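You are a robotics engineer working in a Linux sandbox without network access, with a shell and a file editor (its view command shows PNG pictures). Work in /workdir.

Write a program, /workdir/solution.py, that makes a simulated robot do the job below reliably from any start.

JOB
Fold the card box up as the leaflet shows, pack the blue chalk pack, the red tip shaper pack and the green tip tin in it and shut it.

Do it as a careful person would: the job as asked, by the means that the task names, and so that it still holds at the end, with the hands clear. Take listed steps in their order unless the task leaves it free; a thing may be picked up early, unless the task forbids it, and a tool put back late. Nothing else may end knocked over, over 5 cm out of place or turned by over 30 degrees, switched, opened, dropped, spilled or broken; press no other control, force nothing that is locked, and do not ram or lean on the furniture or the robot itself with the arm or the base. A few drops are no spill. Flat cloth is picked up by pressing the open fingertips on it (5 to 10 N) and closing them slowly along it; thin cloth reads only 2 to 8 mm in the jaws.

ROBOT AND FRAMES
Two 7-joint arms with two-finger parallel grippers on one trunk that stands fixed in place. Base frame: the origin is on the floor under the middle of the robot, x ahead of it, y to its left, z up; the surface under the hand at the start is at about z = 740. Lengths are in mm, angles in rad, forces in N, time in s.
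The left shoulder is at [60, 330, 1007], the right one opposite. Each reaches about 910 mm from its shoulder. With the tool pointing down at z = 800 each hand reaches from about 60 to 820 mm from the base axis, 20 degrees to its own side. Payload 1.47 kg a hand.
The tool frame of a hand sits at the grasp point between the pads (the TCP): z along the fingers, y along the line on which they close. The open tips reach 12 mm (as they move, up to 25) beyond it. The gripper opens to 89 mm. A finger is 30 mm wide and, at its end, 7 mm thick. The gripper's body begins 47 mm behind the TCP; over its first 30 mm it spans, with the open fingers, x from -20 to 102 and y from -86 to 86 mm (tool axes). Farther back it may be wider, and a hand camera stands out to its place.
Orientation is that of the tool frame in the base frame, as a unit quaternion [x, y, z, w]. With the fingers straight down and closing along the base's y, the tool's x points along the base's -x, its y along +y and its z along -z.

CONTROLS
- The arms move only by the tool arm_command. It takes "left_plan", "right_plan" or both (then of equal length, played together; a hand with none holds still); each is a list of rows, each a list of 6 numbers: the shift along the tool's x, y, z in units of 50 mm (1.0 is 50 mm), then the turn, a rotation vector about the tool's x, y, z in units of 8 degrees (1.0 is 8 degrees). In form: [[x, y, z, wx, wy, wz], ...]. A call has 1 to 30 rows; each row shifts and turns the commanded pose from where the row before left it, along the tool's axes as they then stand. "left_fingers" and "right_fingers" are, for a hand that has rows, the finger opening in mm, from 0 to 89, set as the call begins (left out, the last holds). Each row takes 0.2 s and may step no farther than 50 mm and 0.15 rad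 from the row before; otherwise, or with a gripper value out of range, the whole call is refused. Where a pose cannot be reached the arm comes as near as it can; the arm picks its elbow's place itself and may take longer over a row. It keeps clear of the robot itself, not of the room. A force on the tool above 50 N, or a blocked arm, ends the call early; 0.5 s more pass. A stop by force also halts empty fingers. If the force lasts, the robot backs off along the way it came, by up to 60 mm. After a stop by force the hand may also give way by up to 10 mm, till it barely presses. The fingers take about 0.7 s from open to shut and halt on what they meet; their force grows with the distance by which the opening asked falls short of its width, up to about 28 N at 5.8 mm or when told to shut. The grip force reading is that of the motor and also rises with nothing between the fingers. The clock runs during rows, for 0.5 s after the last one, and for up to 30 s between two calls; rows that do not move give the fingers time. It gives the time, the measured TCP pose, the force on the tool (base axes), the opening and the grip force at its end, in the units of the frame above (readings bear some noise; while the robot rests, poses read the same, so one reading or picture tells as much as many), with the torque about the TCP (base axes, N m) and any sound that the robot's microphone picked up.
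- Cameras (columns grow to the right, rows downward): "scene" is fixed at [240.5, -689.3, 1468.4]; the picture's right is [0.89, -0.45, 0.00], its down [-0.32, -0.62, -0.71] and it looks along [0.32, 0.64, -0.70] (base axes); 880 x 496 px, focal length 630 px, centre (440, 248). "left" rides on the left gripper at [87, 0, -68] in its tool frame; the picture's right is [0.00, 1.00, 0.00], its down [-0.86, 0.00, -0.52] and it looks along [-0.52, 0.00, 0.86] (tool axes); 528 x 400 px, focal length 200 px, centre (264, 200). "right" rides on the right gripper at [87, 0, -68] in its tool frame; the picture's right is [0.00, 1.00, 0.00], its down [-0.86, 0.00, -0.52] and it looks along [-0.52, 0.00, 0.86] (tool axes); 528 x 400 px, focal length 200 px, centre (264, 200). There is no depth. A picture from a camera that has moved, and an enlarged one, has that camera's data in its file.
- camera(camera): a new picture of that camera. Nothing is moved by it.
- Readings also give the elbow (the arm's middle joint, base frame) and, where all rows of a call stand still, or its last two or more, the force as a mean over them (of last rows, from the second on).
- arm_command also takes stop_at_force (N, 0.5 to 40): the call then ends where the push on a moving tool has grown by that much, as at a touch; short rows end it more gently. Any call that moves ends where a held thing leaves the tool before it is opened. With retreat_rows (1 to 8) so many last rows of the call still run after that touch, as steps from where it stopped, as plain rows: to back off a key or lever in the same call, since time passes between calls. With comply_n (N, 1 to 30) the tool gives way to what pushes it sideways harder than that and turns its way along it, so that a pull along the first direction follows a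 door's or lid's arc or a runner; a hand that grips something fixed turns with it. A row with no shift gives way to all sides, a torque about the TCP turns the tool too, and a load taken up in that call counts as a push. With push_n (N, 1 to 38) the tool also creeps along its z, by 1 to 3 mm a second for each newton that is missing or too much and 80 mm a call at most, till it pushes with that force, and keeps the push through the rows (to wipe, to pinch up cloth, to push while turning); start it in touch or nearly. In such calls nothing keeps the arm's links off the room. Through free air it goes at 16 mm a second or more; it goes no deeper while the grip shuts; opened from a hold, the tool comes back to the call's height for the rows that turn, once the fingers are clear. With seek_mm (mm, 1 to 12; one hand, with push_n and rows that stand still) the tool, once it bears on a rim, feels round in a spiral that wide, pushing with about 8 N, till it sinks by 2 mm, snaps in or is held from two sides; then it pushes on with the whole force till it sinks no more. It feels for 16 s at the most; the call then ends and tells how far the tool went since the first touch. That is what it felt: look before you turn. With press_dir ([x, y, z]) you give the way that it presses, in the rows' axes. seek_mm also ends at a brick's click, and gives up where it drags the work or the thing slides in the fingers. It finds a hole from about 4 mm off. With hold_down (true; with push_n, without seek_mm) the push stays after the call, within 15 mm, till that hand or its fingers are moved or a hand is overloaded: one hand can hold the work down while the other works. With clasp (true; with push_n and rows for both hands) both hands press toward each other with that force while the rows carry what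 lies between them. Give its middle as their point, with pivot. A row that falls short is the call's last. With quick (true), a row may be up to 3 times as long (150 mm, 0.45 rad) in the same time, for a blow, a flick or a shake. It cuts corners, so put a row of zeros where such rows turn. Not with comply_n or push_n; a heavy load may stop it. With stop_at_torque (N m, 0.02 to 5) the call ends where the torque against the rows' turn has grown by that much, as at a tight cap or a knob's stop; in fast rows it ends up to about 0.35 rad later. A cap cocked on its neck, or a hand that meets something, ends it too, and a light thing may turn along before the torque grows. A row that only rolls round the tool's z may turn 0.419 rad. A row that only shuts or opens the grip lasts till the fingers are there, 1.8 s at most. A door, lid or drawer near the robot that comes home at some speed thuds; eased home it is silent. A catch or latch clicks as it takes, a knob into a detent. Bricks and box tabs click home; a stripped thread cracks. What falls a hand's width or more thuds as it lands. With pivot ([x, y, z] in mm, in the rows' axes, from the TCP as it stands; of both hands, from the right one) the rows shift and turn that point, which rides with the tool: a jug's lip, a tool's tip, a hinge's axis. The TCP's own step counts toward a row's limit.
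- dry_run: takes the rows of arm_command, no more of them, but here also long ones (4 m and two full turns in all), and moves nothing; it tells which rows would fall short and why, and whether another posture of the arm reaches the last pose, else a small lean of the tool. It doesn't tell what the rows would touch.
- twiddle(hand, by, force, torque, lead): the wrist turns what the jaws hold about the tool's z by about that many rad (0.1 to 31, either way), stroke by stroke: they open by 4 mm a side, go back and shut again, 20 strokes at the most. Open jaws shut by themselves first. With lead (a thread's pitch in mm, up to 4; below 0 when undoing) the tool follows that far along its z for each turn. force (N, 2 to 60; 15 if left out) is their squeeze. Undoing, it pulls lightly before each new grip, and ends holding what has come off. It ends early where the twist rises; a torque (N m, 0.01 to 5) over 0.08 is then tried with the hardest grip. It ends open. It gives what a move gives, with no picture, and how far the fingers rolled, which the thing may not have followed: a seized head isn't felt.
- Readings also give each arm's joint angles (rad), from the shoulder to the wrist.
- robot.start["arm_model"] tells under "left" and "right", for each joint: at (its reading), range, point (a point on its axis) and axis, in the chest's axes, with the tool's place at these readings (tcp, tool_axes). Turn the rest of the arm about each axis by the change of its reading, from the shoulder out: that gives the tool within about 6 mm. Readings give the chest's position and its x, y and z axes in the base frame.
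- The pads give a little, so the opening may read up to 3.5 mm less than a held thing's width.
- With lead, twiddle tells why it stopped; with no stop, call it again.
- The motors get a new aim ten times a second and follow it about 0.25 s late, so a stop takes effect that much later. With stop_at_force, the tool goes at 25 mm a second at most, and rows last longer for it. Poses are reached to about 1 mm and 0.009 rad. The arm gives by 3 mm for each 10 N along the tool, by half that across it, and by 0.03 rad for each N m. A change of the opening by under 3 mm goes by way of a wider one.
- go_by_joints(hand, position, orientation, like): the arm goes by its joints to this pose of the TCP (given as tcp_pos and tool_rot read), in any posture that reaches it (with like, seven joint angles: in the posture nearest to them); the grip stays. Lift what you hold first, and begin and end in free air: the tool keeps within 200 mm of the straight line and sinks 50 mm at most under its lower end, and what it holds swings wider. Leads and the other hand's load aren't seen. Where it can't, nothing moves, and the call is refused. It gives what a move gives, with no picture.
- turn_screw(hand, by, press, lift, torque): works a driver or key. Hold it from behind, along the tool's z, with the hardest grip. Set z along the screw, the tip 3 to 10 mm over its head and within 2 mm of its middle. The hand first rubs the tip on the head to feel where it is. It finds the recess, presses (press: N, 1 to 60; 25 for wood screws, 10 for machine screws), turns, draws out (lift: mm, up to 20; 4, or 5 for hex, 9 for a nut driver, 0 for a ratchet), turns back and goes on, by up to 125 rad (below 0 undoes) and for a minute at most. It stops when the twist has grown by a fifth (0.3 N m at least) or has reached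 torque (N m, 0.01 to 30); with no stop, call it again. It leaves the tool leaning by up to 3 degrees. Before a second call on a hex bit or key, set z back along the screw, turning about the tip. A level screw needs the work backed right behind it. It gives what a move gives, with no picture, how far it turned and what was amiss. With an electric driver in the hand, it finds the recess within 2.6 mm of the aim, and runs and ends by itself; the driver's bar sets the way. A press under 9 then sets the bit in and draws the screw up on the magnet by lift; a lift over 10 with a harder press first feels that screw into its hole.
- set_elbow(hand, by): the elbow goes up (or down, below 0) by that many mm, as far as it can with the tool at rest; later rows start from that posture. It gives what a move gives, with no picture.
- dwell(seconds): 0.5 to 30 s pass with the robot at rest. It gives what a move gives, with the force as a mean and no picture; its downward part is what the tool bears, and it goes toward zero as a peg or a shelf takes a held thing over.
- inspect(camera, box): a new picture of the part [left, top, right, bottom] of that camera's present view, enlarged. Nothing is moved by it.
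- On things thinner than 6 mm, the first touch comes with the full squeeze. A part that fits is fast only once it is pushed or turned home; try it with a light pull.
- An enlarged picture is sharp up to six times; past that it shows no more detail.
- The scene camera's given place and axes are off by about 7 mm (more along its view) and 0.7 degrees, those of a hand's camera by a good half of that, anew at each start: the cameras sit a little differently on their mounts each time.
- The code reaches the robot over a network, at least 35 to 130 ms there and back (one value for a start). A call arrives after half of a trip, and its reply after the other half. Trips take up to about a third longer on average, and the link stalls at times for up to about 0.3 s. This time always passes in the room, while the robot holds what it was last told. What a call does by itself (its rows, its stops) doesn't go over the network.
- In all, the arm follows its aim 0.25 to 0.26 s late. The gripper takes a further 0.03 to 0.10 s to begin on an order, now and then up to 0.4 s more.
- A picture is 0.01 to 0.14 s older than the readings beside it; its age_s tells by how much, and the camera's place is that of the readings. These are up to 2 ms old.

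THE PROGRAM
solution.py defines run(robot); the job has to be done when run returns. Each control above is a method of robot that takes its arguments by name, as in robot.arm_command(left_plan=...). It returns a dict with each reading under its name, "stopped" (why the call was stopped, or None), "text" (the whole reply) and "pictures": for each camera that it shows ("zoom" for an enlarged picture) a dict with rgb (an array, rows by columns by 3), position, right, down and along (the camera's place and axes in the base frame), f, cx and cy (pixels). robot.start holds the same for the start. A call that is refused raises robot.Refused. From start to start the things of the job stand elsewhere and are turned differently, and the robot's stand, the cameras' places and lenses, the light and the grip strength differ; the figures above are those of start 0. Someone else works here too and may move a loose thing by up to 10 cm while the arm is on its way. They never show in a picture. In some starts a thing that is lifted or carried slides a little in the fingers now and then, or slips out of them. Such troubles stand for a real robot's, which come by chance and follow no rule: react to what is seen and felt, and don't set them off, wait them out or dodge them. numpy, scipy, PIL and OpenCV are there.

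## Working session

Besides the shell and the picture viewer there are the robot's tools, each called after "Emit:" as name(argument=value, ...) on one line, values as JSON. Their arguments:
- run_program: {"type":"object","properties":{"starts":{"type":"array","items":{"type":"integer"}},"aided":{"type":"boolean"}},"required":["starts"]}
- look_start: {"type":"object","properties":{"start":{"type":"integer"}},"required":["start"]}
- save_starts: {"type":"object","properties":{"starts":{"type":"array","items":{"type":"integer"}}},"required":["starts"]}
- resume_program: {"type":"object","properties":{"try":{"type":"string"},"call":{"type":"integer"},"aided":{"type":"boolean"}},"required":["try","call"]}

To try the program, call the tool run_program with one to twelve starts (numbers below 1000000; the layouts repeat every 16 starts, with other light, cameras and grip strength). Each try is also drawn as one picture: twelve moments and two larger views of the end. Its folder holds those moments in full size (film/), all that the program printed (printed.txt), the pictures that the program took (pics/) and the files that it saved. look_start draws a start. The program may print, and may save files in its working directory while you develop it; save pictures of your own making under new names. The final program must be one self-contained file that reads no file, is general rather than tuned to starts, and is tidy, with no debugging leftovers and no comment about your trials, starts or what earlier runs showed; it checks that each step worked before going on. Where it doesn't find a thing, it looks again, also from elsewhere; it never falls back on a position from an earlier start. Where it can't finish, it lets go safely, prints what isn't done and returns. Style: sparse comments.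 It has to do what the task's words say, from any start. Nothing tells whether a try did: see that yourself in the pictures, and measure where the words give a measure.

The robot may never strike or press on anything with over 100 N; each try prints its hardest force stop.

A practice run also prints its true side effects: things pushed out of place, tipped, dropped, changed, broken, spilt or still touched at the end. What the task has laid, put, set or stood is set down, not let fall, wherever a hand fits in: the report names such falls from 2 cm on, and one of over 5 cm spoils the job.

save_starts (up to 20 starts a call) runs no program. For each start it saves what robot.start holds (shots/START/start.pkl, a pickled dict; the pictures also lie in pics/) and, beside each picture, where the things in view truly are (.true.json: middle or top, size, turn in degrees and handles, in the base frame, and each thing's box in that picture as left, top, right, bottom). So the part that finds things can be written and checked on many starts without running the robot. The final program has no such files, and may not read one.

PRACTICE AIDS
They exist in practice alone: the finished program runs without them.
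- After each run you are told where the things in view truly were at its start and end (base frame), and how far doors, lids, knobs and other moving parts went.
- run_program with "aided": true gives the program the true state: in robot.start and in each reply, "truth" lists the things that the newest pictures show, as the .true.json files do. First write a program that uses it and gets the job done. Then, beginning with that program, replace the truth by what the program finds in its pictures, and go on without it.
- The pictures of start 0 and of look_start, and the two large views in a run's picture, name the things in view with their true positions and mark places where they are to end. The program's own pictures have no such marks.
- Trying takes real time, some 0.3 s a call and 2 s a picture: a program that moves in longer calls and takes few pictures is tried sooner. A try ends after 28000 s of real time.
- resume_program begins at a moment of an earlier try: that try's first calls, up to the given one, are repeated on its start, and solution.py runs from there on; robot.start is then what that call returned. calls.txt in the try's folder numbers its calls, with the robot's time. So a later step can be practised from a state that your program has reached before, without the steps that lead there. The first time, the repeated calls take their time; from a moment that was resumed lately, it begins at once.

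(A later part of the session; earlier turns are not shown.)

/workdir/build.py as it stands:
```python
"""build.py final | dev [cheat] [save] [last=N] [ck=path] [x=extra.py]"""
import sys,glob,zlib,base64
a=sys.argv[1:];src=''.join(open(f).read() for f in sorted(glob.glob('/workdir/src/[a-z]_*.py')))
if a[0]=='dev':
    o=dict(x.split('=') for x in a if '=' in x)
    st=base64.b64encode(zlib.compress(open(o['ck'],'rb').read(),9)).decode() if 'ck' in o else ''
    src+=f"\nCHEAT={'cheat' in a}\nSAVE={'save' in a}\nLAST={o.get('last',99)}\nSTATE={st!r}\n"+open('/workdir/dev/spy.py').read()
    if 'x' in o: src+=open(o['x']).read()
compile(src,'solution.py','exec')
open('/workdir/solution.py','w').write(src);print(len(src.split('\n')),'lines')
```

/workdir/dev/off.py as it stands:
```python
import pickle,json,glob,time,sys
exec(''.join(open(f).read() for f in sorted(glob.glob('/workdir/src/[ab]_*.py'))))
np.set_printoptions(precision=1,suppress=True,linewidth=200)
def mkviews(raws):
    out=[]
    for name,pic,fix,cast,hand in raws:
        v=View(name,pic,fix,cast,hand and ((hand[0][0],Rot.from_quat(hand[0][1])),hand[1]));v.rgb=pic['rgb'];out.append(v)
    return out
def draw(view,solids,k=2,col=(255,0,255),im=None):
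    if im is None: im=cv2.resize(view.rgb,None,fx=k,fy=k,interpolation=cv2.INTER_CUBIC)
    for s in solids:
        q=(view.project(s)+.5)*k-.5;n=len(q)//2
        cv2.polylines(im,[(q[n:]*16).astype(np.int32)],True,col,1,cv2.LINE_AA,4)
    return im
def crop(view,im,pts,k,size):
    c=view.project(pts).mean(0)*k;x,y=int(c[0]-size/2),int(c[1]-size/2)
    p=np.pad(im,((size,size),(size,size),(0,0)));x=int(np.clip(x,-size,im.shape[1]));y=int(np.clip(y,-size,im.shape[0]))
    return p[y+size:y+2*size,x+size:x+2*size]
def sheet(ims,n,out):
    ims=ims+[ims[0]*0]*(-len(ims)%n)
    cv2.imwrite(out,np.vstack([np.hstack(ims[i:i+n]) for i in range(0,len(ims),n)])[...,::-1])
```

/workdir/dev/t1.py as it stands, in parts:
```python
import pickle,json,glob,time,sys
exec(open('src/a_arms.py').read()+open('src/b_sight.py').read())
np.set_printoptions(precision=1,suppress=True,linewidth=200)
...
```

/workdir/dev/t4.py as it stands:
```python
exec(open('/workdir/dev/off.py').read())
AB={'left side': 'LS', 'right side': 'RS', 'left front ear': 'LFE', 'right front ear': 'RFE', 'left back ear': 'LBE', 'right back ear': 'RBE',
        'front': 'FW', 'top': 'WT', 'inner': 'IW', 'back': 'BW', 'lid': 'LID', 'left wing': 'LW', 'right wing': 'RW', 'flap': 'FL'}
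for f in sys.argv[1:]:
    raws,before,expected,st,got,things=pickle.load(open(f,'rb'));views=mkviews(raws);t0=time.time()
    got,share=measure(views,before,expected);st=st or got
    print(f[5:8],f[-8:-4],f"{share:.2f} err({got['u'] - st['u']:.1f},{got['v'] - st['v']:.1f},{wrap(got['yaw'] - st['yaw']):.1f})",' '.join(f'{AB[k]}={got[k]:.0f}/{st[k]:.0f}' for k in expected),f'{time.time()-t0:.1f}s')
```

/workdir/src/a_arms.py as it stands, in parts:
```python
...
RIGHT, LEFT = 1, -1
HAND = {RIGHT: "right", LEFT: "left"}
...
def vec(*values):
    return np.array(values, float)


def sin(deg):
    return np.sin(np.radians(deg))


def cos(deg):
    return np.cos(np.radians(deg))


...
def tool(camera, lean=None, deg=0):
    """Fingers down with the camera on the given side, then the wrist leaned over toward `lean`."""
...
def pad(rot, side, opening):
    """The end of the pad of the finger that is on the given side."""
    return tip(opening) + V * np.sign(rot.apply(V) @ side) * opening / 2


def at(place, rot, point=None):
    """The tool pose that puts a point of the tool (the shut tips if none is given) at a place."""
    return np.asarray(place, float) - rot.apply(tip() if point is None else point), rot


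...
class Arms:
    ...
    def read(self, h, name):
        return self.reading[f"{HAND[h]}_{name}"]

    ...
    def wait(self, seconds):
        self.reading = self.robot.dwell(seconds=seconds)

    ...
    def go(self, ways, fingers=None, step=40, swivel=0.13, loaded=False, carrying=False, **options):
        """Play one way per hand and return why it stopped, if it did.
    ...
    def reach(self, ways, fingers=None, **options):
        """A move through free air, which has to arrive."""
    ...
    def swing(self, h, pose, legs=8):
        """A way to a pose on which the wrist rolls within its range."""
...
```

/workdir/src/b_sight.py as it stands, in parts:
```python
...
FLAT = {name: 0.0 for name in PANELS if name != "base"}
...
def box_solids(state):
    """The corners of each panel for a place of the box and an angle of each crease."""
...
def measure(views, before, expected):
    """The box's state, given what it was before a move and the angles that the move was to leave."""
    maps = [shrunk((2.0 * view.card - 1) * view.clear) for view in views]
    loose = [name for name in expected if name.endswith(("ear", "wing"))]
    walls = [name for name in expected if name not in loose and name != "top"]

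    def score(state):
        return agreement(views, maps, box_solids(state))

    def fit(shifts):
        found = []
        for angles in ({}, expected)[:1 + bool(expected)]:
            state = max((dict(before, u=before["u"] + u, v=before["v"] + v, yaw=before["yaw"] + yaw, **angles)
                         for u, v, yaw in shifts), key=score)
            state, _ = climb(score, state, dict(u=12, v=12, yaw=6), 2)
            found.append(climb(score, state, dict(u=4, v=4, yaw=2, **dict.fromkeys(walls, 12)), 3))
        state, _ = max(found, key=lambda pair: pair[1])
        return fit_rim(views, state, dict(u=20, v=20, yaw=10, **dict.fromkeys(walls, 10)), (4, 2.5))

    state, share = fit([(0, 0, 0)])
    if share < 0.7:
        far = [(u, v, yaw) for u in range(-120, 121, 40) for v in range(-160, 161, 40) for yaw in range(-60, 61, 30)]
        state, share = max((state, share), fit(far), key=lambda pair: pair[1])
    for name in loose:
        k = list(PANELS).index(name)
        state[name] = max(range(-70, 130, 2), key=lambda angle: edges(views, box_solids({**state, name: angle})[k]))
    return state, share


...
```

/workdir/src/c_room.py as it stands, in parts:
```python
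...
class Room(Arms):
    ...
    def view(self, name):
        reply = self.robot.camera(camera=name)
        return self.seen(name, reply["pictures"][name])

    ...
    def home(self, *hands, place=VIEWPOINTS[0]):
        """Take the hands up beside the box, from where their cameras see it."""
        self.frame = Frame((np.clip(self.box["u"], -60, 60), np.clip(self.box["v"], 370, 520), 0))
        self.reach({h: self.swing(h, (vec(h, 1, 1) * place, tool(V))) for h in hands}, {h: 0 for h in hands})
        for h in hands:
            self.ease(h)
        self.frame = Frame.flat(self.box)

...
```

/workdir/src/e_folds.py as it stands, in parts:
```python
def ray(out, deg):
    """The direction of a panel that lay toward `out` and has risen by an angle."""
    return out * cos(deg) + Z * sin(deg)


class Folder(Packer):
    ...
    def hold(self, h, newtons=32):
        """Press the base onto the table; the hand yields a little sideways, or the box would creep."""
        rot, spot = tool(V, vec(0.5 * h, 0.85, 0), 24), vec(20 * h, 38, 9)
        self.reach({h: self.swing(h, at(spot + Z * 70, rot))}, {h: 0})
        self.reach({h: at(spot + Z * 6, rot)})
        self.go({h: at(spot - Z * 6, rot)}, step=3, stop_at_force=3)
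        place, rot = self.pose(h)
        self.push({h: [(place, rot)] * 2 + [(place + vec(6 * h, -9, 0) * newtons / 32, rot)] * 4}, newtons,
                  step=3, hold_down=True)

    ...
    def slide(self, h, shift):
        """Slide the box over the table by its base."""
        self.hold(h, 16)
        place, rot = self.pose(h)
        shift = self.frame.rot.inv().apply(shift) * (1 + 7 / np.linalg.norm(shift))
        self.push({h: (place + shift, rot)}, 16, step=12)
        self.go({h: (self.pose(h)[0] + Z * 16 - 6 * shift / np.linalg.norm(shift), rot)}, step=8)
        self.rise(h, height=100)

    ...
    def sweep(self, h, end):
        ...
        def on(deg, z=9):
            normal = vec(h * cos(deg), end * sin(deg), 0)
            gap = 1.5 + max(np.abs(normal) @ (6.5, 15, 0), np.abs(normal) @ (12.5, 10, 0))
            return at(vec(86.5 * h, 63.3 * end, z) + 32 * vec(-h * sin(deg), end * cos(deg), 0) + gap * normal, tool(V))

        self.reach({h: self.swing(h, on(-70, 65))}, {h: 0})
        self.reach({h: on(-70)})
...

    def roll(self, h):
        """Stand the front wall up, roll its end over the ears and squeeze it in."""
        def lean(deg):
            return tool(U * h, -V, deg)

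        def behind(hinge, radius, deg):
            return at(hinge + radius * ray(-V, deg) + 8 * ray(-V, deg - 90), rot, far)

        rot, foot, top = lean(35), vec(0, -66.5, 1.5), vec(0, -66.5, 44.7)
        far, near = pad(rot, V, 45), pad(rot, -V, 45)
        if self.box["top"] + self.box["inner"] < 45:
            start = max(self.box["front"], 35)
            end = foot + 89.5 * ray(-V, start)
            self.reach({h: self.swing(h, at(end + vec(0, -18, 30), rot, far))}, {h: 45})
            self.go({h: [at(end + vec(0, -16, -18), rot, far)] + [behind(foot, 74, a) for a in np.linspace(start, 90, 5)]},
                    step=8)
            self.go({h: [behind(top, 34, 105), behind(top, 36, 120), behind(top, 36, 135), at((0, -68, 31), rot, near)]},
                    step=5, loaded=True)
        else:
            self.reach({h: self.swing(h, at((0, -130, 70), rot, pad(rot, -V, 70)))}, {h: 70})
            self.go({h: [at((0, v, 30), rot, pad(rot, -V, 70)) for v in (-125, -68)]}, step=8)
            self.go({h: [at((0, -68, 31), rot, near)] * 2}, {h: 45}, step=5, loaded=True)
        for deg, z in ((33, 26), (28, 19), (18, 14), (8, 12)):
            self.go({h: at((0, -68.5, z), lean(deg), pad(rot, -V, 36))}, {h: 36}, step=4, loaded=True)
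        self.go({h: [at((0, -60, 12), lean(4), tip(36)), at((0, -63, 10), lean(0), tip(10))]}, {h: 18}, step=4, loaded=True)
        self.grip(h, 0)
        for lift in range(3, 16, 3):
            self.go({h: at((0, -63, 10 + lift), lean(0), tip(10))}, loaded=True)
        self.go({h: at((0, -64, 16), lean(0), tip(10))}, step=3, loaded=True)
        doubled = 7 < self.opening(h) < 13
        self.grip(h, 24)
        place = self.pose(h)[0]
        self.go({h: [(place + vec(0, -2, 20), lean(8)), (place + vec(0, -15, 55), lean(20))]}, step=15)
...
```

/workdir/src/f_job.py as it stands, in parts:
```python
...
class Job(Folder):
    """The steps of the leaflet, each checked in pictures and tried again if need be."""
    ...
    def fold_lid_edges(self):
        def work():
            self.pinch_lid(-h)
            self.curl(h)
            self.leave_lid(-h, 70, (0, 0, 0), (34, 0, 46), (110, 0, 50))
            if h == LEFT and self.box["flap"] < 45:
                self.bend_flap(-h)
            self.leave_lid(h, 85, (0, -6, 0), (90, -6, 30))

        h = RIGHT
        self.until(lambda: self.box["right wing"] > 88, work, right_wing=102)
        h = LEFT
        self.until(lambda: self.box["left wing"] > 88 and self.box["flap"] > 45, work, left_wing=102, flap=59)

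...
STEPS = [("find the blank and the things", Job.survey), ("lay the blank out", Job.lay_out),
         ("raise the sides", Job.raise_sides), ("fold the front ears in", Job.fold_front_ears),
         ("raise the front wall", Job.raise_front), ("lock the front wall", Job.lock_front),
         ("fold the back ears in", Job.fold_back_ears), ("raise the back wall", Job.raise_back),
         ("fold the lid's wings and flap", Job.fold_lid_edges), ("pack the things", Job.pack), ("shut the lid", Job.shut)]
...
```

View /workdir/view/t.png

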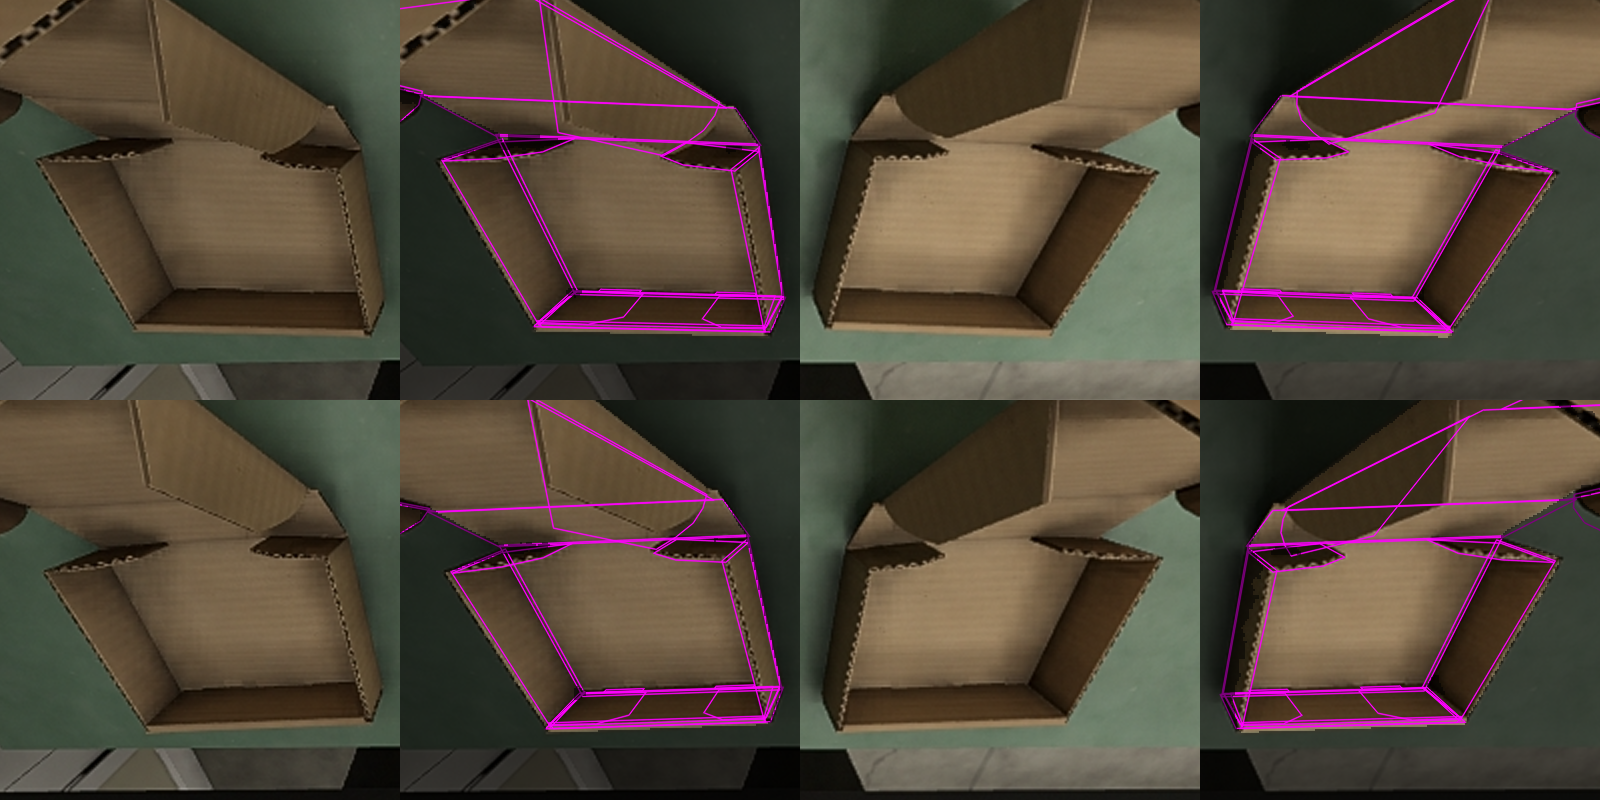

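```bash
cd /workdir; cat > dev/t6.py <<'E'
exec(open('/workdir/dev/off.py').read())
ims=[]
for f in sys.argv[1:]:
    raws,before,expected,true,got,things=pickle.load(open(f,'rb'))
    for v in mkviews(raws):
        im=draw(v,box_solids(true or got),k=1.5,col=(0,255,255))
        ims+=[im]
sheet(ims,2,'view/t.png')
E
python3 dev/t6.py runs/042_start9/look_0417.pkl runs/042_start1/look_0403.pkl
```

```text
(no output)
```

View /workdir/view/t.png

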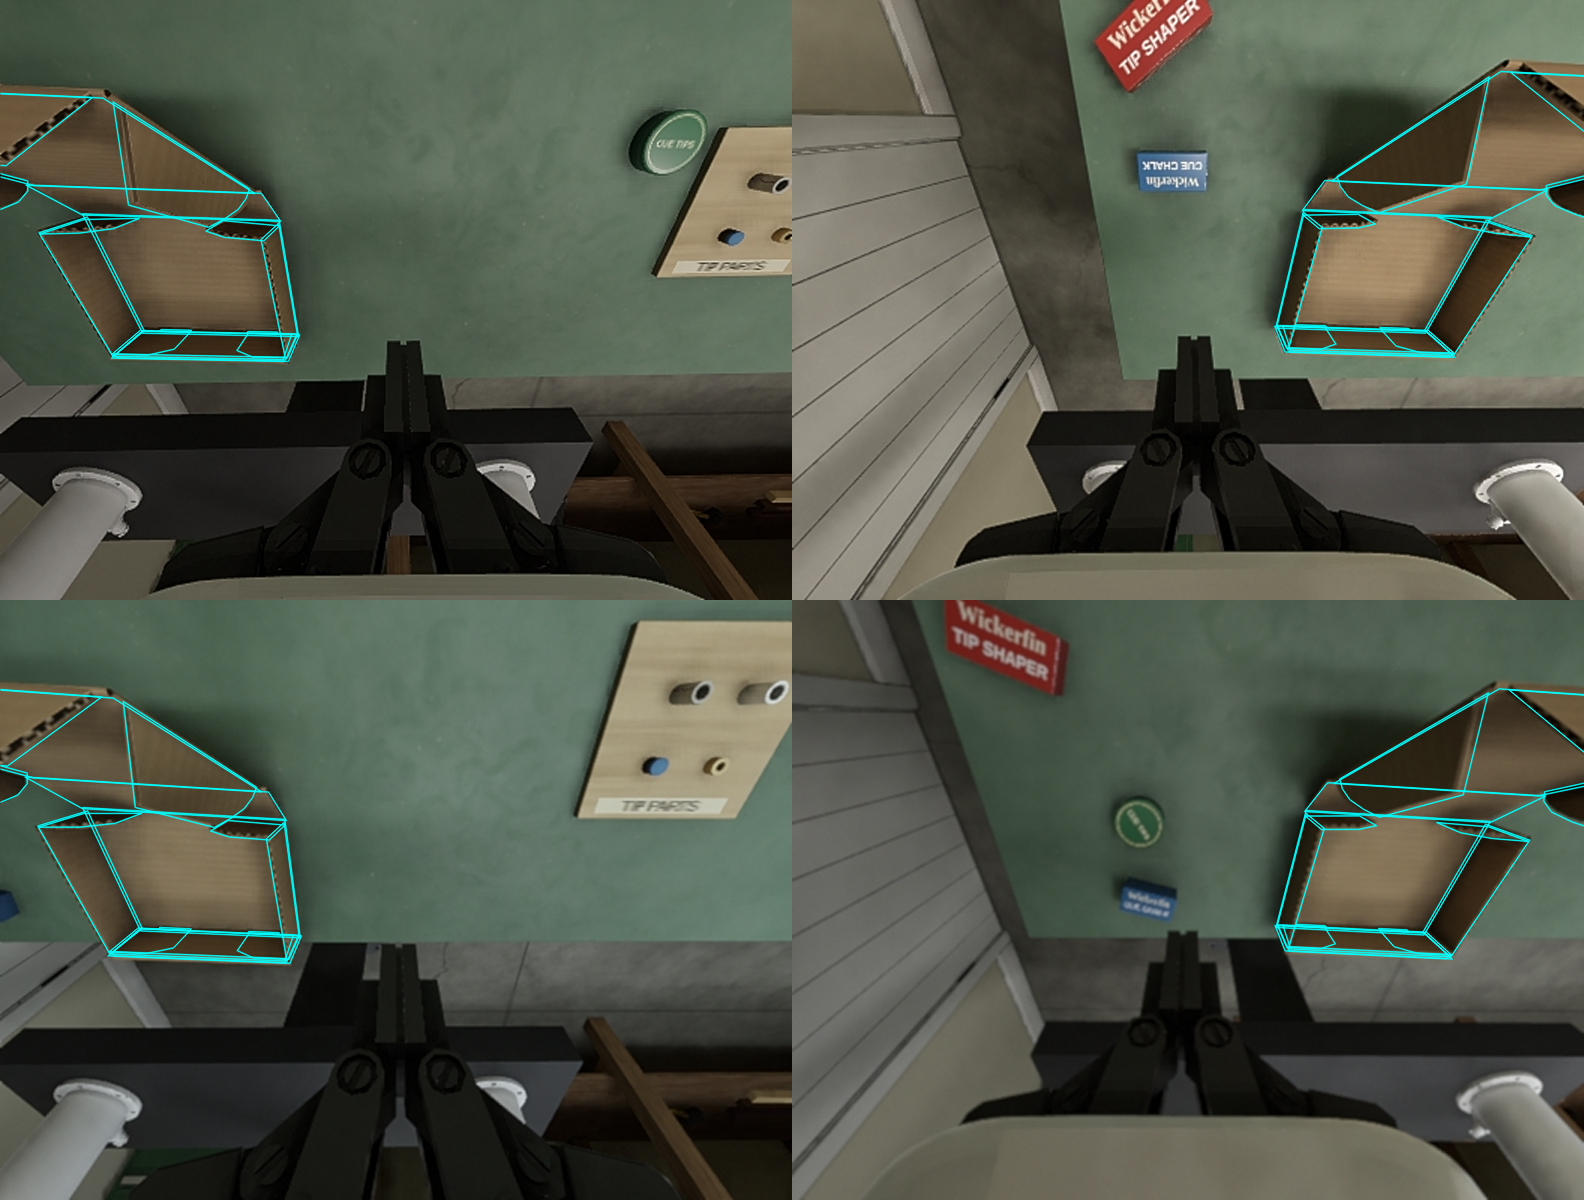

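```bash
cd /workdir; python3 - <<'E'
def sub(path, old, new):
    s=open(path).read(); assert s.count(old)==1,(path,old,s.count(old)); open(path,'w').write(s.replace(old,new))
B='src/b_sight.py'
sub(B,'''    loose = [name for name in expected if name.endswith(("ear", "wing"))]
    walls = [name for name in expected if name not in loose and name != "top"]
''','''    loose = [name for name in expected if name.endswith(("ear", "wing"))]
    walls = [name for name in FLAT if name in expected and name not in loose + ["top"]
             or name in ("back", "lid") and before["back"] > 20]
''')
E
python3 dev/t4.py runs/042_start9/look_03[6-9]*.pkl runs/042_start9/look_04*.pkl runs/042_start1/look_03[5-9]*.pkl runs/042_start1/look_04*.pkl runs/041_start0/look_03*.pkl runs/041_start0/look_0448.pkl
```

```text
042 0364 0.83 err(0.3,-1.4,-0.1) BW=45/46 LID=20/18 1.7s
042 0387 0.79 err(0.8,-1.2,-0.2) RW=104/103 2.2s
042 0417 0.96 err(0.2,-0.6,-0.4) LW=96/104 FL=38/60 2.2s
042 0447 0.96 err(0.6,-0.9,-0.0) LW=102/104 FL=38/54 2.5s
042 0476 0.92 err(-0.3,-1.0,0.0) LW=98/104 FL=38/62 2.7s
042 0354 0.83 err(-0.9,0.2,-0.2) BW=48/46 LID=18/19 1.4s
042 0376 0.86 err(0.0,0.4,-0.2) RW=98/103 1.8s
042 0403 0.90 err(-0.6,0.7,0.2) LW=94/104 FL=50/58 1.9s
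042 0419 0.88 err(-0.6,0.9,0.2)  0.6s
042 0438 0.86 err(-0.5,-0.3,0.2)  0.6s
042 0456 0.83 err(-0.9,-0.1,0.1)  0.5s
042 0475 0.83 err(-0.7,0.1,0.2)  0.5s
042 0492 0.99 err(0.1,-0.2,0.7) BW=88/87 LID=96/93 FL=86/86 1.4s
041 0302 0.81 err(0.5,0.9,-0.0) BW=49/46 LID=16/19 1.2s
041 0325 0.87 err(0.6,0.7,-0.5) RW=100/103 1.6s
041 0354 0.75 err(-0.7,0.5,-0.5) LW=94/104 FL=70/59 2.0s
041 0374 0.83 err(-0.3,0.6,-0.4)  0.7s
041 0394 0.79 err(-0.7,0.8,-0.3)  0.8s
041 0448 0.93 err(0.5,0.3,0.3) BW=108/87 LID=91/96 FL=86/84 1.4s
```

```bash
cd /workdir; python3 - <<'E'
def sub(path, old, new):
    s=open(path).read(); assert s.count(old)==1,(path,old,s.count(old)); open(path,'w').write(s.replace(old,new))
F='src/e_folds.py'
sub(F,'vec(6 * h, -9, 0)','vec(4.5 * h, -8.5, 0)')
sub(F,'(1 + 7 / np.linalg.norm(shift))','(1.12 + 2 / np.linalg.norm(shift))')
sub(F,'''            return at(vec(86.5 * h, 63.3 * end, z) + 32 * vec(-h * sin(deg), end * cos(deg), 0) + gap * normal, tool(V))
''','''            return at(vec(86.5 * h, 63.3 * end, z) + 32 * vec(-h * sin(deg), end * cos(deg), 0) + gap * normal,
                      tool(V, U * h, 15 * max(cos(deg), 0)))
''')
s=open(F).read()
a=s.index('    def roll(self, h):'); b=s.index('        self.go({h: [at((0, -60, 12), lean(4)')
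s=s[:a]+'''    def roll(self, h):
        """Push the front wall up and its end over the ears, then straddle the wall and squeeze the end in."""
        def lean(deg):
            return tool(U * h, -V, deg)

        def behind(front, over, radius=33, gap=1.5):
            deg = front + over
            slant = np.interp(deg, (90, 162), (35, 8))
            return at(vec(0, -66.5, 1.5) + 43.2 * ray(-V, front) + radius * ray(-V, deg)
                      + (gap + 6.5 * abs(sin(deg + slant))) * ray(-V, deg - 90), lean(slant))

        front, over = max(self.box["front"], 35), np.clip(self.box["top"] + self.box["inner"], 0, 72)
        self.reach({h: self.swing(h, behind(front, over, 72, 6))}, {h: 0})
        self.go({h: [behind(front, over, 48, 16)] + [behind(a, over) for a in np.linspace(front, 90, 5)]}, step=8)
        self.go({h: [behind(90, a) for a in np.linspace(over, 72, 5)]}, step=6, loaded=True)
        for opening in (12, 26, 40):
            self.go({h: at((0, -35.5, 57), lean(8), pad(lean(8), V, opening))}, {h: opening}, loaded=True)
        for v, z, opening in ((-73, 32, 40), (-68.5, 12, 36)):
            self.go({h: at((0, v, z), lean(8), pad(lean(8), -V, opening))}, {h: opening}, step=4, loaded=True)
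'''+s[b:]
open(F,'w').write(s)
sub('src/f_job.py','self.box["left wing"] > 88 and self.box["flap"] > 45','self.box["left wing"] > 88 and self.box["flap"] > 30')
sub(F.replace('e_folds','f_job'),'self.box["flap"] < 45','self.box["flap"] < 30')
E
cat > dev/x_views.py <<'E'
_fle = Job.fold_lid_edges
def extra_views(self, tag):
    out = []
    for place, rot in (((110, 70, 290), lambda h: tool(V)), ((200, 70, 200), lambda h: tool(U * h, U * h, 15))):
        self.reach({h: self.swing(h, (vec(h, 1, 1) * place, rot(h))) for h in HAND}); self.wait(0.5)
        out.append([self.view(n).raw for n in HAND.values()])
    for k, raws in enumerate(out):
        pickle.dump((raws, self.box, dict(flap=59, **{'left wing': 102, 'right wing': 102}), SPY.true(), self.box, self.things), open(f'extra_{tag}{k}_0000.pkl', 'wb'))
    self.home(RIGHT, LEFT)
def fle(self):
    extra_views(self, 'a'); _fle(self); extra_views(self, 'b')
STEPS[8] = (STEPS[8][0], fle)
E
python3 build.py dev save x=dev/x_views.py
```

```text
1441 lines
```

Emit:
run_program(starts=[6,12,2,7,3,10], aided=true)

```text
start 6: the program ran to its end; ended at 889 s after 459 calls; force stops 0; side effects: none; picture: runs/043_start6/film.png
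truly, at the start (base frame, mm): card box middle [566.0, -58.0, 741.0], turned -103.0 degrees; blue chalk pack middle [668.0, 206.0, 752.0], turned -4.0 degrees; card box inside top [568.0, -58.0, 743.0], turned -103.0 degrees; red tip shaper pack middle [778.0, 88.0, 750.0], turned 54.0 degrees; green tip tin middle [532.0, -228.0, 749.0], turned -62.0 degrees; card box right front ear middle [454.0, -142.0, 741.0], turned to -0.0 degrees (shut 90.0, open 0.0); card box right side middle [542.0, -163.0, 741.0], turned to 0.0 degrees (shut 90.0, open 0.0); card box wall top middle [456.0, -32.0, 741.0], turned to -0.0 degrees (shut 90.0, open 0.0); card box front wall middle [480.0, -38.0, 741.0], turned to -0.0 degrees (shut 90.0, open 0.0); card box inner wall middle [432.0, -26.0, 741.0], turned to 0.0 degrees (shut 90.0, open 0.0); card box left front ear middle [503.0, 68.0, 741.0], turned to -0.0 degrees (shut 90.0, open 0.0); card box right back ear middle [627.0, -183.0, 741.0], turned to 0.0 degrees (shut 90.0, open 0.0); card box left side middle [591.0, 47.0, 741.0], turned to 0.0 degrees (shut 90.0, open 0.0); card box back wall middle [652.0, -78.0, 741.0], turned to -0.0 degrees (shut 90.0, open 0.0); card box right lid wing middle [713.0, -193.0, 741.0], turned to 0.0 degrees (shut 90.0, open 0.0); card box left back ear middle [677.0, 27.0, 741.0], turned to 0.0 degrees (shut 90.0, open 0.0)
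truly, at the end (base frame, mm): card box inside top [482.0, 11.0, 743.0], turned -90.0 degrees; card box right lid wing middle [485.0, -69.0, 767.0], turned to 99.1 degrees (shut 90.0, open 0.0); card box right side middle [481.0, -76.0, 763.0], turned to 90.0 degrees (shut 90.0, open 0.0); card box left lid wing middle [485.0, 89.0, 767.0], turned to 103.1 degrees (shut 90.0, open 0.0); card box left side middle [480.0, 97.0, 763.0], turned to 90.0 degrees (shut 90.0, open 0.0); card box left back ear middle [543.0, 73.0, 763.0], turned to 89.4 degrees (shut 90.0, open 0.0); card box lid middle [487.0, 11.0, 783.0], turned to 94.4 degrees (shut 90.0, open 0.0); card box back wall middle [548.0, 11.0, 763.0], turned to 87.2 degrees (shut 90.0, open 0.0); card box wall top middle [417.0, 10.0, 785.0], turned to 81.9 degrees (shut 90.0, open 0.0); card box lid flap middle [425.0, 10.0, 764.0], turned to 85.2 degrees (shut 90.0, open 0.0); card box inner wall middle [421.0, 10.0, 764.0], turned to 97.1 degrees (shut 90.0, open 0.0); card box front wall middle [413.0, 10.0, 763.0], turned to 89.4 degrees (shut 90.0, open 0.0); tip parts board middle [608.0, -550.0, 747.0], turned -90.0 degrees
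truly, parts that move: card box right front ear turns from 90 (shut) to 0 (open) degrees: -0 at the start, -78.9 to 146.1 on the way, 89.5 at the end; card box right side turns from 90 (shut) to 0 (open) degrees: 0 at the start, 0 to 160.6 on the way, 90 at the end; card box wall top turns from 90 (shut) to 0 (open) degrees: -0 at the start, -0 to 97.9 on the way, 81.9 at the end; card box front wall turns from 90 (shut) to 0 (open) degrees: -0 at the start, -0.2 to 90.8 on the way, 89.4 at the end; card box inner wall turns from 90 (shut) to 0 (open) degrees: 0 at the start, 0 to 109.6 on the way, 97.1 at the end; card box left front ear turns from 90 (shut) to 0 (open) degrees: -0 at the start, -78.9 to 144.4 on the way, 89.5 at the end; card box right back ear turns from 90 (shut) to 0 (open) degrees: 0 at the start, -78.9 to 154.7 on the way, 89.4 at the end; card box left side turns from 90 (shut) to 0 (open) degrees: 0 at the start, 0 to 160.8 on the way, 90 at the end
end step 10 calls 459 t 889s real 760s

start 12: the program ran to its end; ended at 960 s after 542 calls; force stops 0; side effects: none; picture: runs/043_start12/film.png
truly, at the start (base frame, mm): card box middle [390.0, 30.0, 741.0], turned -95.0 degrees; blue chalk pack middle [337.0, 241.0, 752.0], turned 83.0 degrees; card box inside top [392.0, 30.0, 743.0], turned -95.0 degrees; red tip shaper pack middle [619.0, 190.0, 750.0], turned 16.0 degrees; green tip tin middle [412.0, -214.0, 749.0], turned 47.0 degrees; card box right back ear middle [467.0, -86.0, 741.0], turned to 0.0 degrees (shut 90.0, open 0.0); card box right side middle [380.0, -78.0, 741.0], turned to 0.0 degrees (shut 90.0, open 0.0); card box left side middle [400.0, 138.0, 741.0], turned to 0.0 degrees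 (shut 90.0, open 0.0); card box right lid wing middle [554.0, -84.0, 741.0], turned to 0.0 degrees (shut 90.0, open 0.0); card box left back ear middle [488.0, 129.0, 741.0], turned to 0.0 degrees (shut 90.0, open 0.0); card box left front ear middle [311.0, 146.0, 741.0], turned to -0.0 degrees (shut 90.0, open 0.0); card box right front ear middle [290.0, -69.0, 741.0], turned to -0.0 degrees (shut 90.0, open 0.0); card box back wall middle [478.0, 22.0, 741.0], turned to -0.0 degrees (shut 90.0, open 0.0); card box lid middle [561.0, 14.0, 741.0], turned to -0.0 degrees (shut 90.0, open 0.0); card box left lid wing middle [573.0, 111.0, 741.0], turned to 0.0 degrees (shut 90.0, open 0.0); card box front wall middle [302.0, 38.0, 741.0], turned to -0.0 degrees (shut 90.0, open 0.0)
truly, at the end (base frame, mm): card box inside top [450.0, 6.0, 743.0], turned -90.0 degrees; card box left lid wing middle [453.0, 84.0, 770.0], turned to 103.3 degrees (shut 90.0, open 0.0); card box right lid wing middle [452.0, -73.0, 770.0], turned to 99.8 degrees (shut 90.0, open 0.0); card box left side middle [449.0, 92.0, 763.0], turned to 90.2 degrees (shut 90.0, open 0.0); card box right side middle [448.0, -81.0, 763.0], turned to 89.2 degrees (shut 90.0, open 0.0); card box right back ear middle [512.0, -57.0, 763.0], turned to 89.3 degrees (shut 90.0, open 0.0); card box left back ear middle [513.0, 67.0, 763.0], turned to 89.3 degrees (shut 90.0, open 0.0); card box right front ear middle [374.0, -105.0, 763.0], turned to -67.7 degrees (shut 90.0, open 0.0); card box lid middle [456.0, 6.0, 786.0], turned to 91.9 degrees (shut 90.0, open 0.0); card box back wall middle [516.0, 5.0, 763.0], turned to 87.0 degrees (shut 90.0, open 0.0); card box wall top middle [385.0, 6.0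, 785.0], turned to 80.1 degrees (shut 90.0, open 0.0); card box lid flap middle [393.0, 6.0, 770.0], turned to 87.3 degrees (shut 90.0, open 0.0); card box inner wall middle [389.0, 6.0, 765.0], turned to 98.8 degrees (shut 90.0, open 0.0); card box front wall middle [382.0, 6.0, 763.0], turned to 89.3 degrees (shut 90.0, open 0.0); cracked ferrule middle [483.0, -475.0, 759.0], turned -90.0 degrees; screw-on tip middle [436.0, -475.0, 755.0], turned -90.0 degrees
truly, parts that move: card box right back ear turns from 90 (shut) to 0 (open) degrees: 0 at the start, -78.9 to 152 on the way, 89.3 at the end; card box right side turns from 90 (shut) to 0 (open) degrees: 0 at the start, -0.1 to 160.7 on the way, 89.2 at the end; card box left side turns from 90 (shut) to 0 (open) degrees: 0 at the start, 0 to 160.8 on the way, 90.2 at the end; card box right lid wing turns from 90 (shut) to 0 (open) degrees: 0 at the start, 0 to 172 on the way, 99.8 at the end; card box left back ear turns from 90 (shut) to 0 (open) degrees: 0 at the start, -78.9 to 149.5 on the way, 89.3 at the end; card box left front ear turns from 90 (shut) to 0 (open) degrees: -0 at the start, -78.9 to 144.9 on the way, 89.5 at the end; card box right front ear turns from 90 (shut) to 0 (open) degrees: -0 at the start, -78.9 to 0.1 on the way, -67.7 at the end; card box back wall turns from 90 (shut) to 0 (open) degrees: -0 at the start, -1.1 to 90.6 on the way, 87 at the end
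end step 10 calls 542 t 960s real 815s

start 2: the program ran to its end; ended at 508 s after 284 calls; force stops 0; side effects: none; picture: runs/043_start2/film.png
truly, at the start (base frame, mm): card box middle [566.0, -44.0, 741.0], turned -120.0 degrees; blue chalk pack middle [523.0, 148.0, 752.0], turned -53.0 degrees; card box inside top [567.0, -44.0, 743.0], turned -120.0 degrees; red tip shaper pack middle [529.0, 213.0, 750.0], turned 7.0 degrees; green tip tin middle [506.0, -253.0, 749.0], turned 109.0 degrees; card box left front ear middle [541.0, 95.0, 741.0], turned to -0.0 degrees (shut 90.0, open 0.0); card box inner wall middle [447.0, 25.0, 741.0], turned to -0.0 degrees (shut 90.0, open 0.0); card box wall top middle [468.0, 13.0, 741.0], turned to -0.0 degrees (shut 90.0, open 0.0); card box front wall middle [489.0, 0.0, 741.0], turned to -0.0 degrees (shut 90.0, open 0.0); card box left side middle [620.0, 50.0, 741.0], turned to 0.0 degrees (shut 90.0, open 0.0); card box right front ear middle [434.0, -92.0, 741.0], turned to -0.0 degrees (shut 90.0, open 0.0); card box right side middle [512.0, -137.0, 741.0], turned to 0.0 degrees (shut 90.0, open 0.0); card box left back ear middle [696.0, 6.0, 741.0], turned to 0.0 degrees (shut 90.0, open 0.0); card box right back ear middle [588.0, -181.0, 741.0], turned to 0.0 degrees (shut 90.0, open 0.0); card box back wall middle [642.0, -87.0, 741.0], turned to 0.0 degrees (shut 90.0, open 0.0)
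truly, at the end (base frame, mm): card box middle [461.0, 26.0, 741.0], turned -93.0 degrees; blue chalk pack middle [429.0, 224.0, 752.0], turned -54.0 degrees; card box inside top [462.0, 26.0, 743.0], turned -93.0 degrees; red tip shaper pack middle [529.0, 213.0, 750.0], turned 7.0 degrees; green tip tin middle [506.0, -253.0, 749.0], turned 109.0 degrees; card box left back ear middle [546.0, 125.0, 763.0], turned to -44.6 degrees (shut 90.0, open 0.0); card box right back ear middle [536.0, -82.0, 763.0], turned to -44.5 degrees (shut 90.0, open 0.0); card box left side middle [465.0, 112.0, 763.0], turned to 90.3 degrees (shut 90.0, open 0.0); card box right side middle [456.0, -60.0, 763.0], turned to 90.0 degrees (shut 90.0, open 0.0); card box left front ear middle [399.0, 89.0, 763.0], turned to 85.7 degrees (shut 90.0, open 0.0); card box right lid wing middle [629.0, -81.0, 742.0], turned to 0.1 degrees (shut 90.0, open 0.0); card box left lid wing middle [639.0, 115.0, 742.0], turned to 0.1 degrees (shut 90.0, open 0.0); card box right front ear middle [392.0, -30.0, 763.0], turned to 84.9 degrees (shut 90.0, open 0.0); card box back wall middle [549.0, 22.0, 742.0], turned to 0.0 degrees (shut 90.0, open 0.0); card box inner wall middle [359.0, 31.0, 778.0], turned to 46.2 degrees (shut 90.0, open 0.0); card box lid middle [632.0, 17.0, 742.0], turned to -0.0 degrees (shut 90.0, open 0.0)
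truly, parts that move: card box left front ear turns from 90 (shut) to 0 (open) degrees: -0 at the start, -78.9 to 147.8 on the way, 85.7 at the end; card box inner wall turns from 90 (shut) to 0 (open) degrees: -0 at the start, -0 to 91.5 on the way, 46.2 at the end; card box wall top turns from 90 (shut) to 0 (open) degrees: -0 at the start, -0 to 98.3 on the way, 52.7 at the end; card box front wall turns from 90 (shut) to 0 (open) degrees: -0 at the start, -0.1 to 90.6 on the way, 14.7 at the end; card box left side turns from 90 (shut) to 0 (open) degrees: 0 at the start, 0 to 160.8 on the way, 90.3 at the end; card box right front ear turns from 90 (shut) to 0 (open) degrees: -0 at the start, -78.9 to 145.7 on the way, 84.9 at the end; card box right side turns from 90 (shut) to 0 (open) degrees: 0 at the start, 0 to 160.7 on the way, 90 at the end; card box left back ear turns from 90 (shut) to 0 (open) degrees: 0 at the start, -78.9 to 0.5 on the way, -44.6 at the end
FAILED 5 lock the front wall the front wall did not double over call 280
end step 5 calls 284 t 508s real 475s

start 7: the program ran to its end; ended at 822 s after 431 calls; force stops 0; side effects: none; picture: runs/043_start7/film.png
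truly, at the start (base frame, mm): card box middle [427.0, -62.0, 741.0], turned -92.0 degrees; blue chalk pack middle [393.0, 121.0, 752.0], turned -178.0 degrees; card box inside top [429.0, -62.0, 743.0], turned -92.0 degrees; red tip shaper pack middle [639.0, 150.0, 750.0], turned -134.0 degrees; green tip tin middle [407.0, -271.0, 749.0], turned 95.0 degrees; card box right side middle [424.0, -170.0, 741.0], turned to 0.0 degrees (shut 90.0, open 0.0); card box right back ear middle [512.0, -172.0, 741.0], turned to 0.0 degrees (shut 90.0, open 0.0); card box right front ear middle [334.0, -167.0, 741.0], turned to -0.0 degrees (shut 90.0, open 0.0); card box left side middle [430.0, 47.0, 741.0], turned to 0.0 degrees (shut 90.0, open 0.0); card box right lid wing middle [598.0, -165.0, 741.0], turned to 0.0 degrees (shut 90.0, open 0.0); card box back wall middle [515.0, -64.0, 741.0], turned to -0.0 degrees (shut 90.0, open 0.0); card box left back ear middle [518.0, 44.0, 741.0], turned to 0.0 degrees (shut 90.0, open 0.0); card box front wall middle [339.0, -59.0, 741.0], turned to -0.0 degrees (shut 90.0, open 0.0); card box left front ear middle [340.0, 49.0, 741.0], turned to -0.0 degrees (shut 90.0, open 0.0); card box wall top middle [314.0, -58.0, 741.0], turned to -0.0 degrees (shut 90.0, open 0.0); card box inner wall middle [290.0, -57.0, 741.0], turned to -0.0 degrees (shut 90.0, open 0.0)
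truly, at the end (base frame, mm): card box middle [448.0, 3.0, 741.0], turned -91.0 degrees; card box inside top [449.0, 3.0, 743.0], turned -91.0 degrees; card box left lid wing middle [453.0, 81.0, 771.0], turned to 103.3 degrees (shut 90.0, open 0.0); card box right lid wing middle [450.0, -76.0, 771.0], turned to 103.0 degrees (shut 90.0, open 0.0); card box left side middle [449.0, 89.0, 763.0], turned to 90.0 degrees (shut 90.0, open 0.0); card box right side middle [446.0, -84.0, 763.0], turned to 90.0 degrees (shut 90.0, open 0.0); card box left back ear middle [512.0, 64.0, 763.0], turned to 89.3 degrees (shut 90.0, open 0.0); card box right back ear middle [510.0, -60.0, 763.0], turned to 89.3 degrees (shut 90.0, open 0.0); card box lid middle [455.0, 3.0, 786.0], turned to 91.2 degrees (shut 90.0, open 0.0); card box back wall middle [515.0, 2.0, 763.0], turned to 86.9 degrees (shut 90.0, open 0.0); card box wall top middle [384.0, 4.0, 785.0], turned to 82.1 degrees (shut 90.0, open 0.0); card box lid flap middle [392.0, 4.0, 771.0], turned to 87.9 degrees (shut 90.0, open 0.0); card box inner wall middle [388.0, 4.0, 764.0], turned to 96.9 degrees (shut 90.0, open 0.0); card box front wall middle [381.0, 4.0, 763.0], turned to 89.4 degrees (shut 90.0, open 0.0); cracked ferrule middle [533.0, -525.0, 759.0], turned -90.0 degrees; screw-on tip middle [486.0, -525.0, 755.0], turned -90.0 degrees
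truly, parts that move: card box right side turns from 90 (shut) to 0 (open) degrees: 0 at the start, 0 to 160.9 on the way, 90 at the end; card box right back ear turns from 90 (shut) to 0 (open) degrees: 0 at the start, -78.9 to 152.3 on the way, 89.3 at the end; card box right front ear turns from 90 (shut) to 0 (open) degrees: -0 at the start, -78.9 to 144.8 on the way, 89.5 at the end; card box left side turns from 90 (shut) to 0 (open) degrees: 0 at the start, -0.1 to 160.9 on the way, 90 at the end; card box right lid wing turns from 90 (shut) to 0 (open) degrees: 0 at the start, 0 to 172 on the way, 103 at the end; card box back wall turns from 90 (shut) to 0 (open) degrees: -0 at the start, -1.2 to 90.7 on the way, 86.9 at the end; card box left back ear turns from 90 (shut) to 0 (open) degrees: 0 at the start, -78.9 to 146.4 on the way, 89.3 at the end; card box front wall turns from 90 (shut) to 0 (open) degrees: -0 at the start, -0.2 to 90.7 on the way, 89.4 at the end
end step 10 calls 431 t 822s real 701s

start 3: the program ran to its end; ended at 518 s after 274 calls; force stops 11, the hardest at 59 N; side effects: none; picture: runs/043_start3/film.png
truly, at the start (base frame, mm): card box middle [517.0, 67.0, 741.0], turned -94.0 degrees; blue chalk pack middle [489.0, 287.0, 752.0], turned 136.0 degrees; card box inside top [519.0, 67.0, 743.0], turned -94.0 degrees; red tip shaper pack middle [772.0, 310.0, 750.0], turned -31.0 degrees; green tip tin middle [527.0, -129.0, 749.0], turned 94.0 degrees; card box right front ear middle [419.0, -34.0, 741.0], turned to -0.0 degrees (shut 90.0, open 0.0); card box left front ear middle [435.0, 182.0, 741.0], turned to -0.0 degrees (shut 90.0, open 0.0); card box left side middle [525.0, 175.0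, 741.0], turned to 0.0 degrees (shut 90.0, open 0.0); card box right side middle [509.0, -40.0, 741.0], turned to 0.0 degrees (shut 90.0, open 0.0); card box wall top middle [404.0, 75.0, 741.0], turned to -0.0 degrees (shut 90.0, open 0.0); card box inner wall middle [380.0, 77.0, 741.0], turned to -0.0 degrees (shut 90.0, open 0.0); card box front wall middle [429.0, 74.0, 741.0], turned to -0.0 degrees (shut 90.0, open 0.0); card box left back ear middle [612.0, 169.0, 741.0], turned to 0.0 degrees (shut 90.0, open 0.0); card box right back ear middle [597.0, -46.0, 741.0], turned to 0.0 degrees (shut 90.0, open 0.0); card box back wall middle [605.0, 61.0, 741.0], turned to -0.0 degrees (shut 90.0, open 0.0); card box left lid wing middle [698.0, 153.0, 741.0], turned to 0.0 degrees (shut 90.0, open 0.0)
truly, at the end (base frame, mm): card box middle [559.0, 9.0, 742.0], turned -85.0 degrees; blue chalk pack middle [489.0, 287.0, 752.0], turned 136.0 degrees; card box inside top [560.0, 10.0, 743.0], turned -85.0 degrees; red tip shaper pack middle [772.0, 310.0, 750.0], turned -31.0 degrees; green tip tin middle [507.0, -221.0, 749.0], turned 93.0 degrees; card box left back ear middle [629.0, 120.0, 763.0], turned to -44.6 degrees (shut 90.0, open 0.0); card box left side middle [550.0, 96.0, 763.0], turned to 89.0 degrees (shut 90.0, open 0.0); card box right side middle [566.0, -75.0, 763.0], turned to 94.5 degrees (shut 90.0, open 0.0); card box right back ear middle [648.0, -85.0, 764.0], turned to -44.5 degrees (shut 90.0, open 0.0); card box right front ear middle [503.0, -54.0, 761.0], turned to 94.3 degrees (shut 90.0, open 0.0); screw-on tip middle [586.0, -325.0, 755.0], turned -90.0 degrees; card box left front ear middle [488.0, 63.0, 763.0], turned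 to 86.3 degrees (shut 90.0, open 0.0); cracked ferrule middle [633.0, -325.0, 759.0], turned -90.0 degrees; card box inner wall middle [473.0, 1.0, 802.0], turned to 8.2 degrees (shut 90.0, open 0.0); card box wall top middle [466.0, 1.0, 779.0], turned to 47.9 degrees (shut 90.0, open 0.0); card box left lid wing middle [723.0, 123.0, 742.0], turned to 0.1 degrees (shut 90.0, open 0.0)
truly, parts that move: card box right front ear turns from 90 (shut) to 0 (open) degrees: -0 at the start, -78.9 to 94.5 on the way, 94.3 at the end; card box left front ear turns from 90 (shut) to 0 (open) degrees: -0 at the start, -78.9 to 146.2 on the way, 86.3 at the end; card box left side turns from 90 (shut) to 0 (open) degrees: 0 at the start, 0 to 160.8 on the way, 89 at the end; card box right side turns from 90 (shut) to 0 (open) degrees: 0 at the start, -0.1 to 160.9 on the way, 94.5 at the end; card box wall top turns from 90 (shut) to 0 (open) degrees: -0 at the start, -0 to 84.4 on the way, 47.9 at the end; card box inner wall turns from 90 (shut) to 0 (open) degrees: -0 at the start, -0 to 19.6 on the way, 8.2 at the end; card box front wall turns from 90 (shut) to 0 (open) degrees: -0 at the start, -0.3 to 90.8 on the way, 51.4 at the end; card box left back ear turns from 90 (shut) to 0 (open) degrees: 0 at the start, -78.9 to 0.8 on the way, -44.6 at the end
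FAILED 5 lock the front wall the front wall did not double over call 270
end step 5 calls 274 t 518s real 481s

start 10: the program ran to its end; ended at 961 s after 478 calls; force stops 2, the hardest at 56 N; side effects: none; picture: runs/043_start10/film.png
truly, at the start (base frame, mm): card box middle [592.0, -70.0, 741.0], turned -63.0 degrees; blue chalk pack middle [565.0, 193.0, 752.0], turned -69.0 degrees; card box inside top [593.0, -69.0, 743.0], turned -63.0 degrees; red tip shaper pack middle [471.0, 209.0, 750.0], turned -54.0 degrees; green tip tin middle [646.0, -301.0, 749.0], turned 81.0 degrees; card box inner wall middle [469.0, -132.0, 741.0], turned to 0.0 degrees (shut 90.0, open 0.0); card box left side middle [543.0, 27.0, 741.0], turned to 0.0 degrees (shut 90.0, open 0.0); card box left front ear middle [463.0, -14.0, 741.0], turned to -0.0 degrees (shut 90.0, open 0.0); card box wall top middle [491.0, -121.0, 741.0], turned to -0.0 degrees (shut 90.0, open 0.0); card box front wall middle [513.0, -109.0, 741.0], turned to -0.0 degrees (shut 90.0, open 0.0); card box left back ear middle [622.0, 66.0, 741.0], turned to 0.0 degrees (shut 90.0, open 0.0); card box right front ear middle [560.0, -207.0, 741.0], turned to -0.0 degrees (shut 90.0, open 0.0); card box left lid wing middle [703.0, 96.0, 741.0], turned to 0.0 degrees (shut 90.0, open 0.0); card box right side middle [641.0, -166.0, 741.0], turned to 0.0 degrees (shut 90.0, open 0.0); card box back wall middle [671.0, -30.0, 741.0], turned to -0.0 degrees (shut 90.0, open 0.0)
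truly, at the end (base frame, mm): card box middle [481.0, -20.0, 741.0], turned -87.0 degrees; card box right lid wing middle [488.0, -100.0, 771.0], turned to 96.7 degrees (shut 90.0, open 0.0); card box left lid wing middle [481.0, 58.0, 771.0], turned to 103.2 degrees (shut 90.0, open 0.0); card box right side middle [485.0, -106.0, 763.0], turned to 90.1 degrees (shut 90.0, open 0.0); card box left side middle [476.0, 66.0, 763.0], turned to 91.6 degrees (shut 90.0, open 0.0); card box right back ear middle [547.0, -79.0, 763.0], turned to 89.3 degrees (shut 90.0, open 0.0); card box lid middle [488.0, -20.0, 787.0], turned to 90.9 degrees (shut 90.0, open 0.0); card box back wall middle [548.0, -17.0, 763.0], turned to 86.9 degrees (shut 90.0, open 0.0); card box wall top middle [417.0, -23.0, 785.0], turned to 81.8 degrees (shut 90.0, open 0.0); card box lid flap middle [425.0, -23.0, 772.0], turned to 88.1 degrees (shut 90.0, open 0.0); card box inner wall middle [421.0, -23.0, 764.0], turned to 97.2 degrees (shut 90.0, open 0.0); card box front wall middle [414.0, -23.0, 763.0], turned to 89.4 degrees (shut 90.0, open 0.0); screw-on tip middle [586.0, -475.0, 755.0], turned -90.0 degrees; cracked ferrule middle [633.0, -475.0, 759.0], turned -90.0 degrees; tip parts board middle [608.0, -500.0, 747.0], turned -90.0 degrees; brass collar middle [586.0, -525.0, 753.0], turned -90.0 degrees
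truly, parts that move: card box inner wall turns from 90 (shut) to 0 (open) degrees: 0 at the start, 0 to 109.7 on the way, 97.2 at the end; card box left side turns from 90 (shut) to 0 (open) degrees: 0 at the start, -0.1 to 160.8 on the way, 91.6 at the end; card box left front ear turns from 90 (shut) to 0 (open) degrees: -0 at the start, -78.9 to 149.7 on the way, 89.6 at the end; card box wall top turns from 90 (shut) to 0 (open) degrees: -0 at the start, -0 to 98 on the way, 81.8 at the end; card box front wall turns from 90 (shut) to 0 (open) degrees: -0 at the start, -1.8 to 90.7 on the way, 89.4 at the end; card box left back ear turns from 90 (shut) to 0 (open) degrees: 0 at the start, -78.9 to 151 on the way, 89.4 at the end; card box right front ear turns from 90 (shut) to 0 (open) degrees: -0 at the start, -78.9 to 145.8 on the way, 89.5 at the end; card box left lid wing turns from 90 (shut) to 0 (open) degrees: 0 at the start, 0 to 172 on the way, 103.2 at the end
end step 10 calls 478 t 961s real 817s
```

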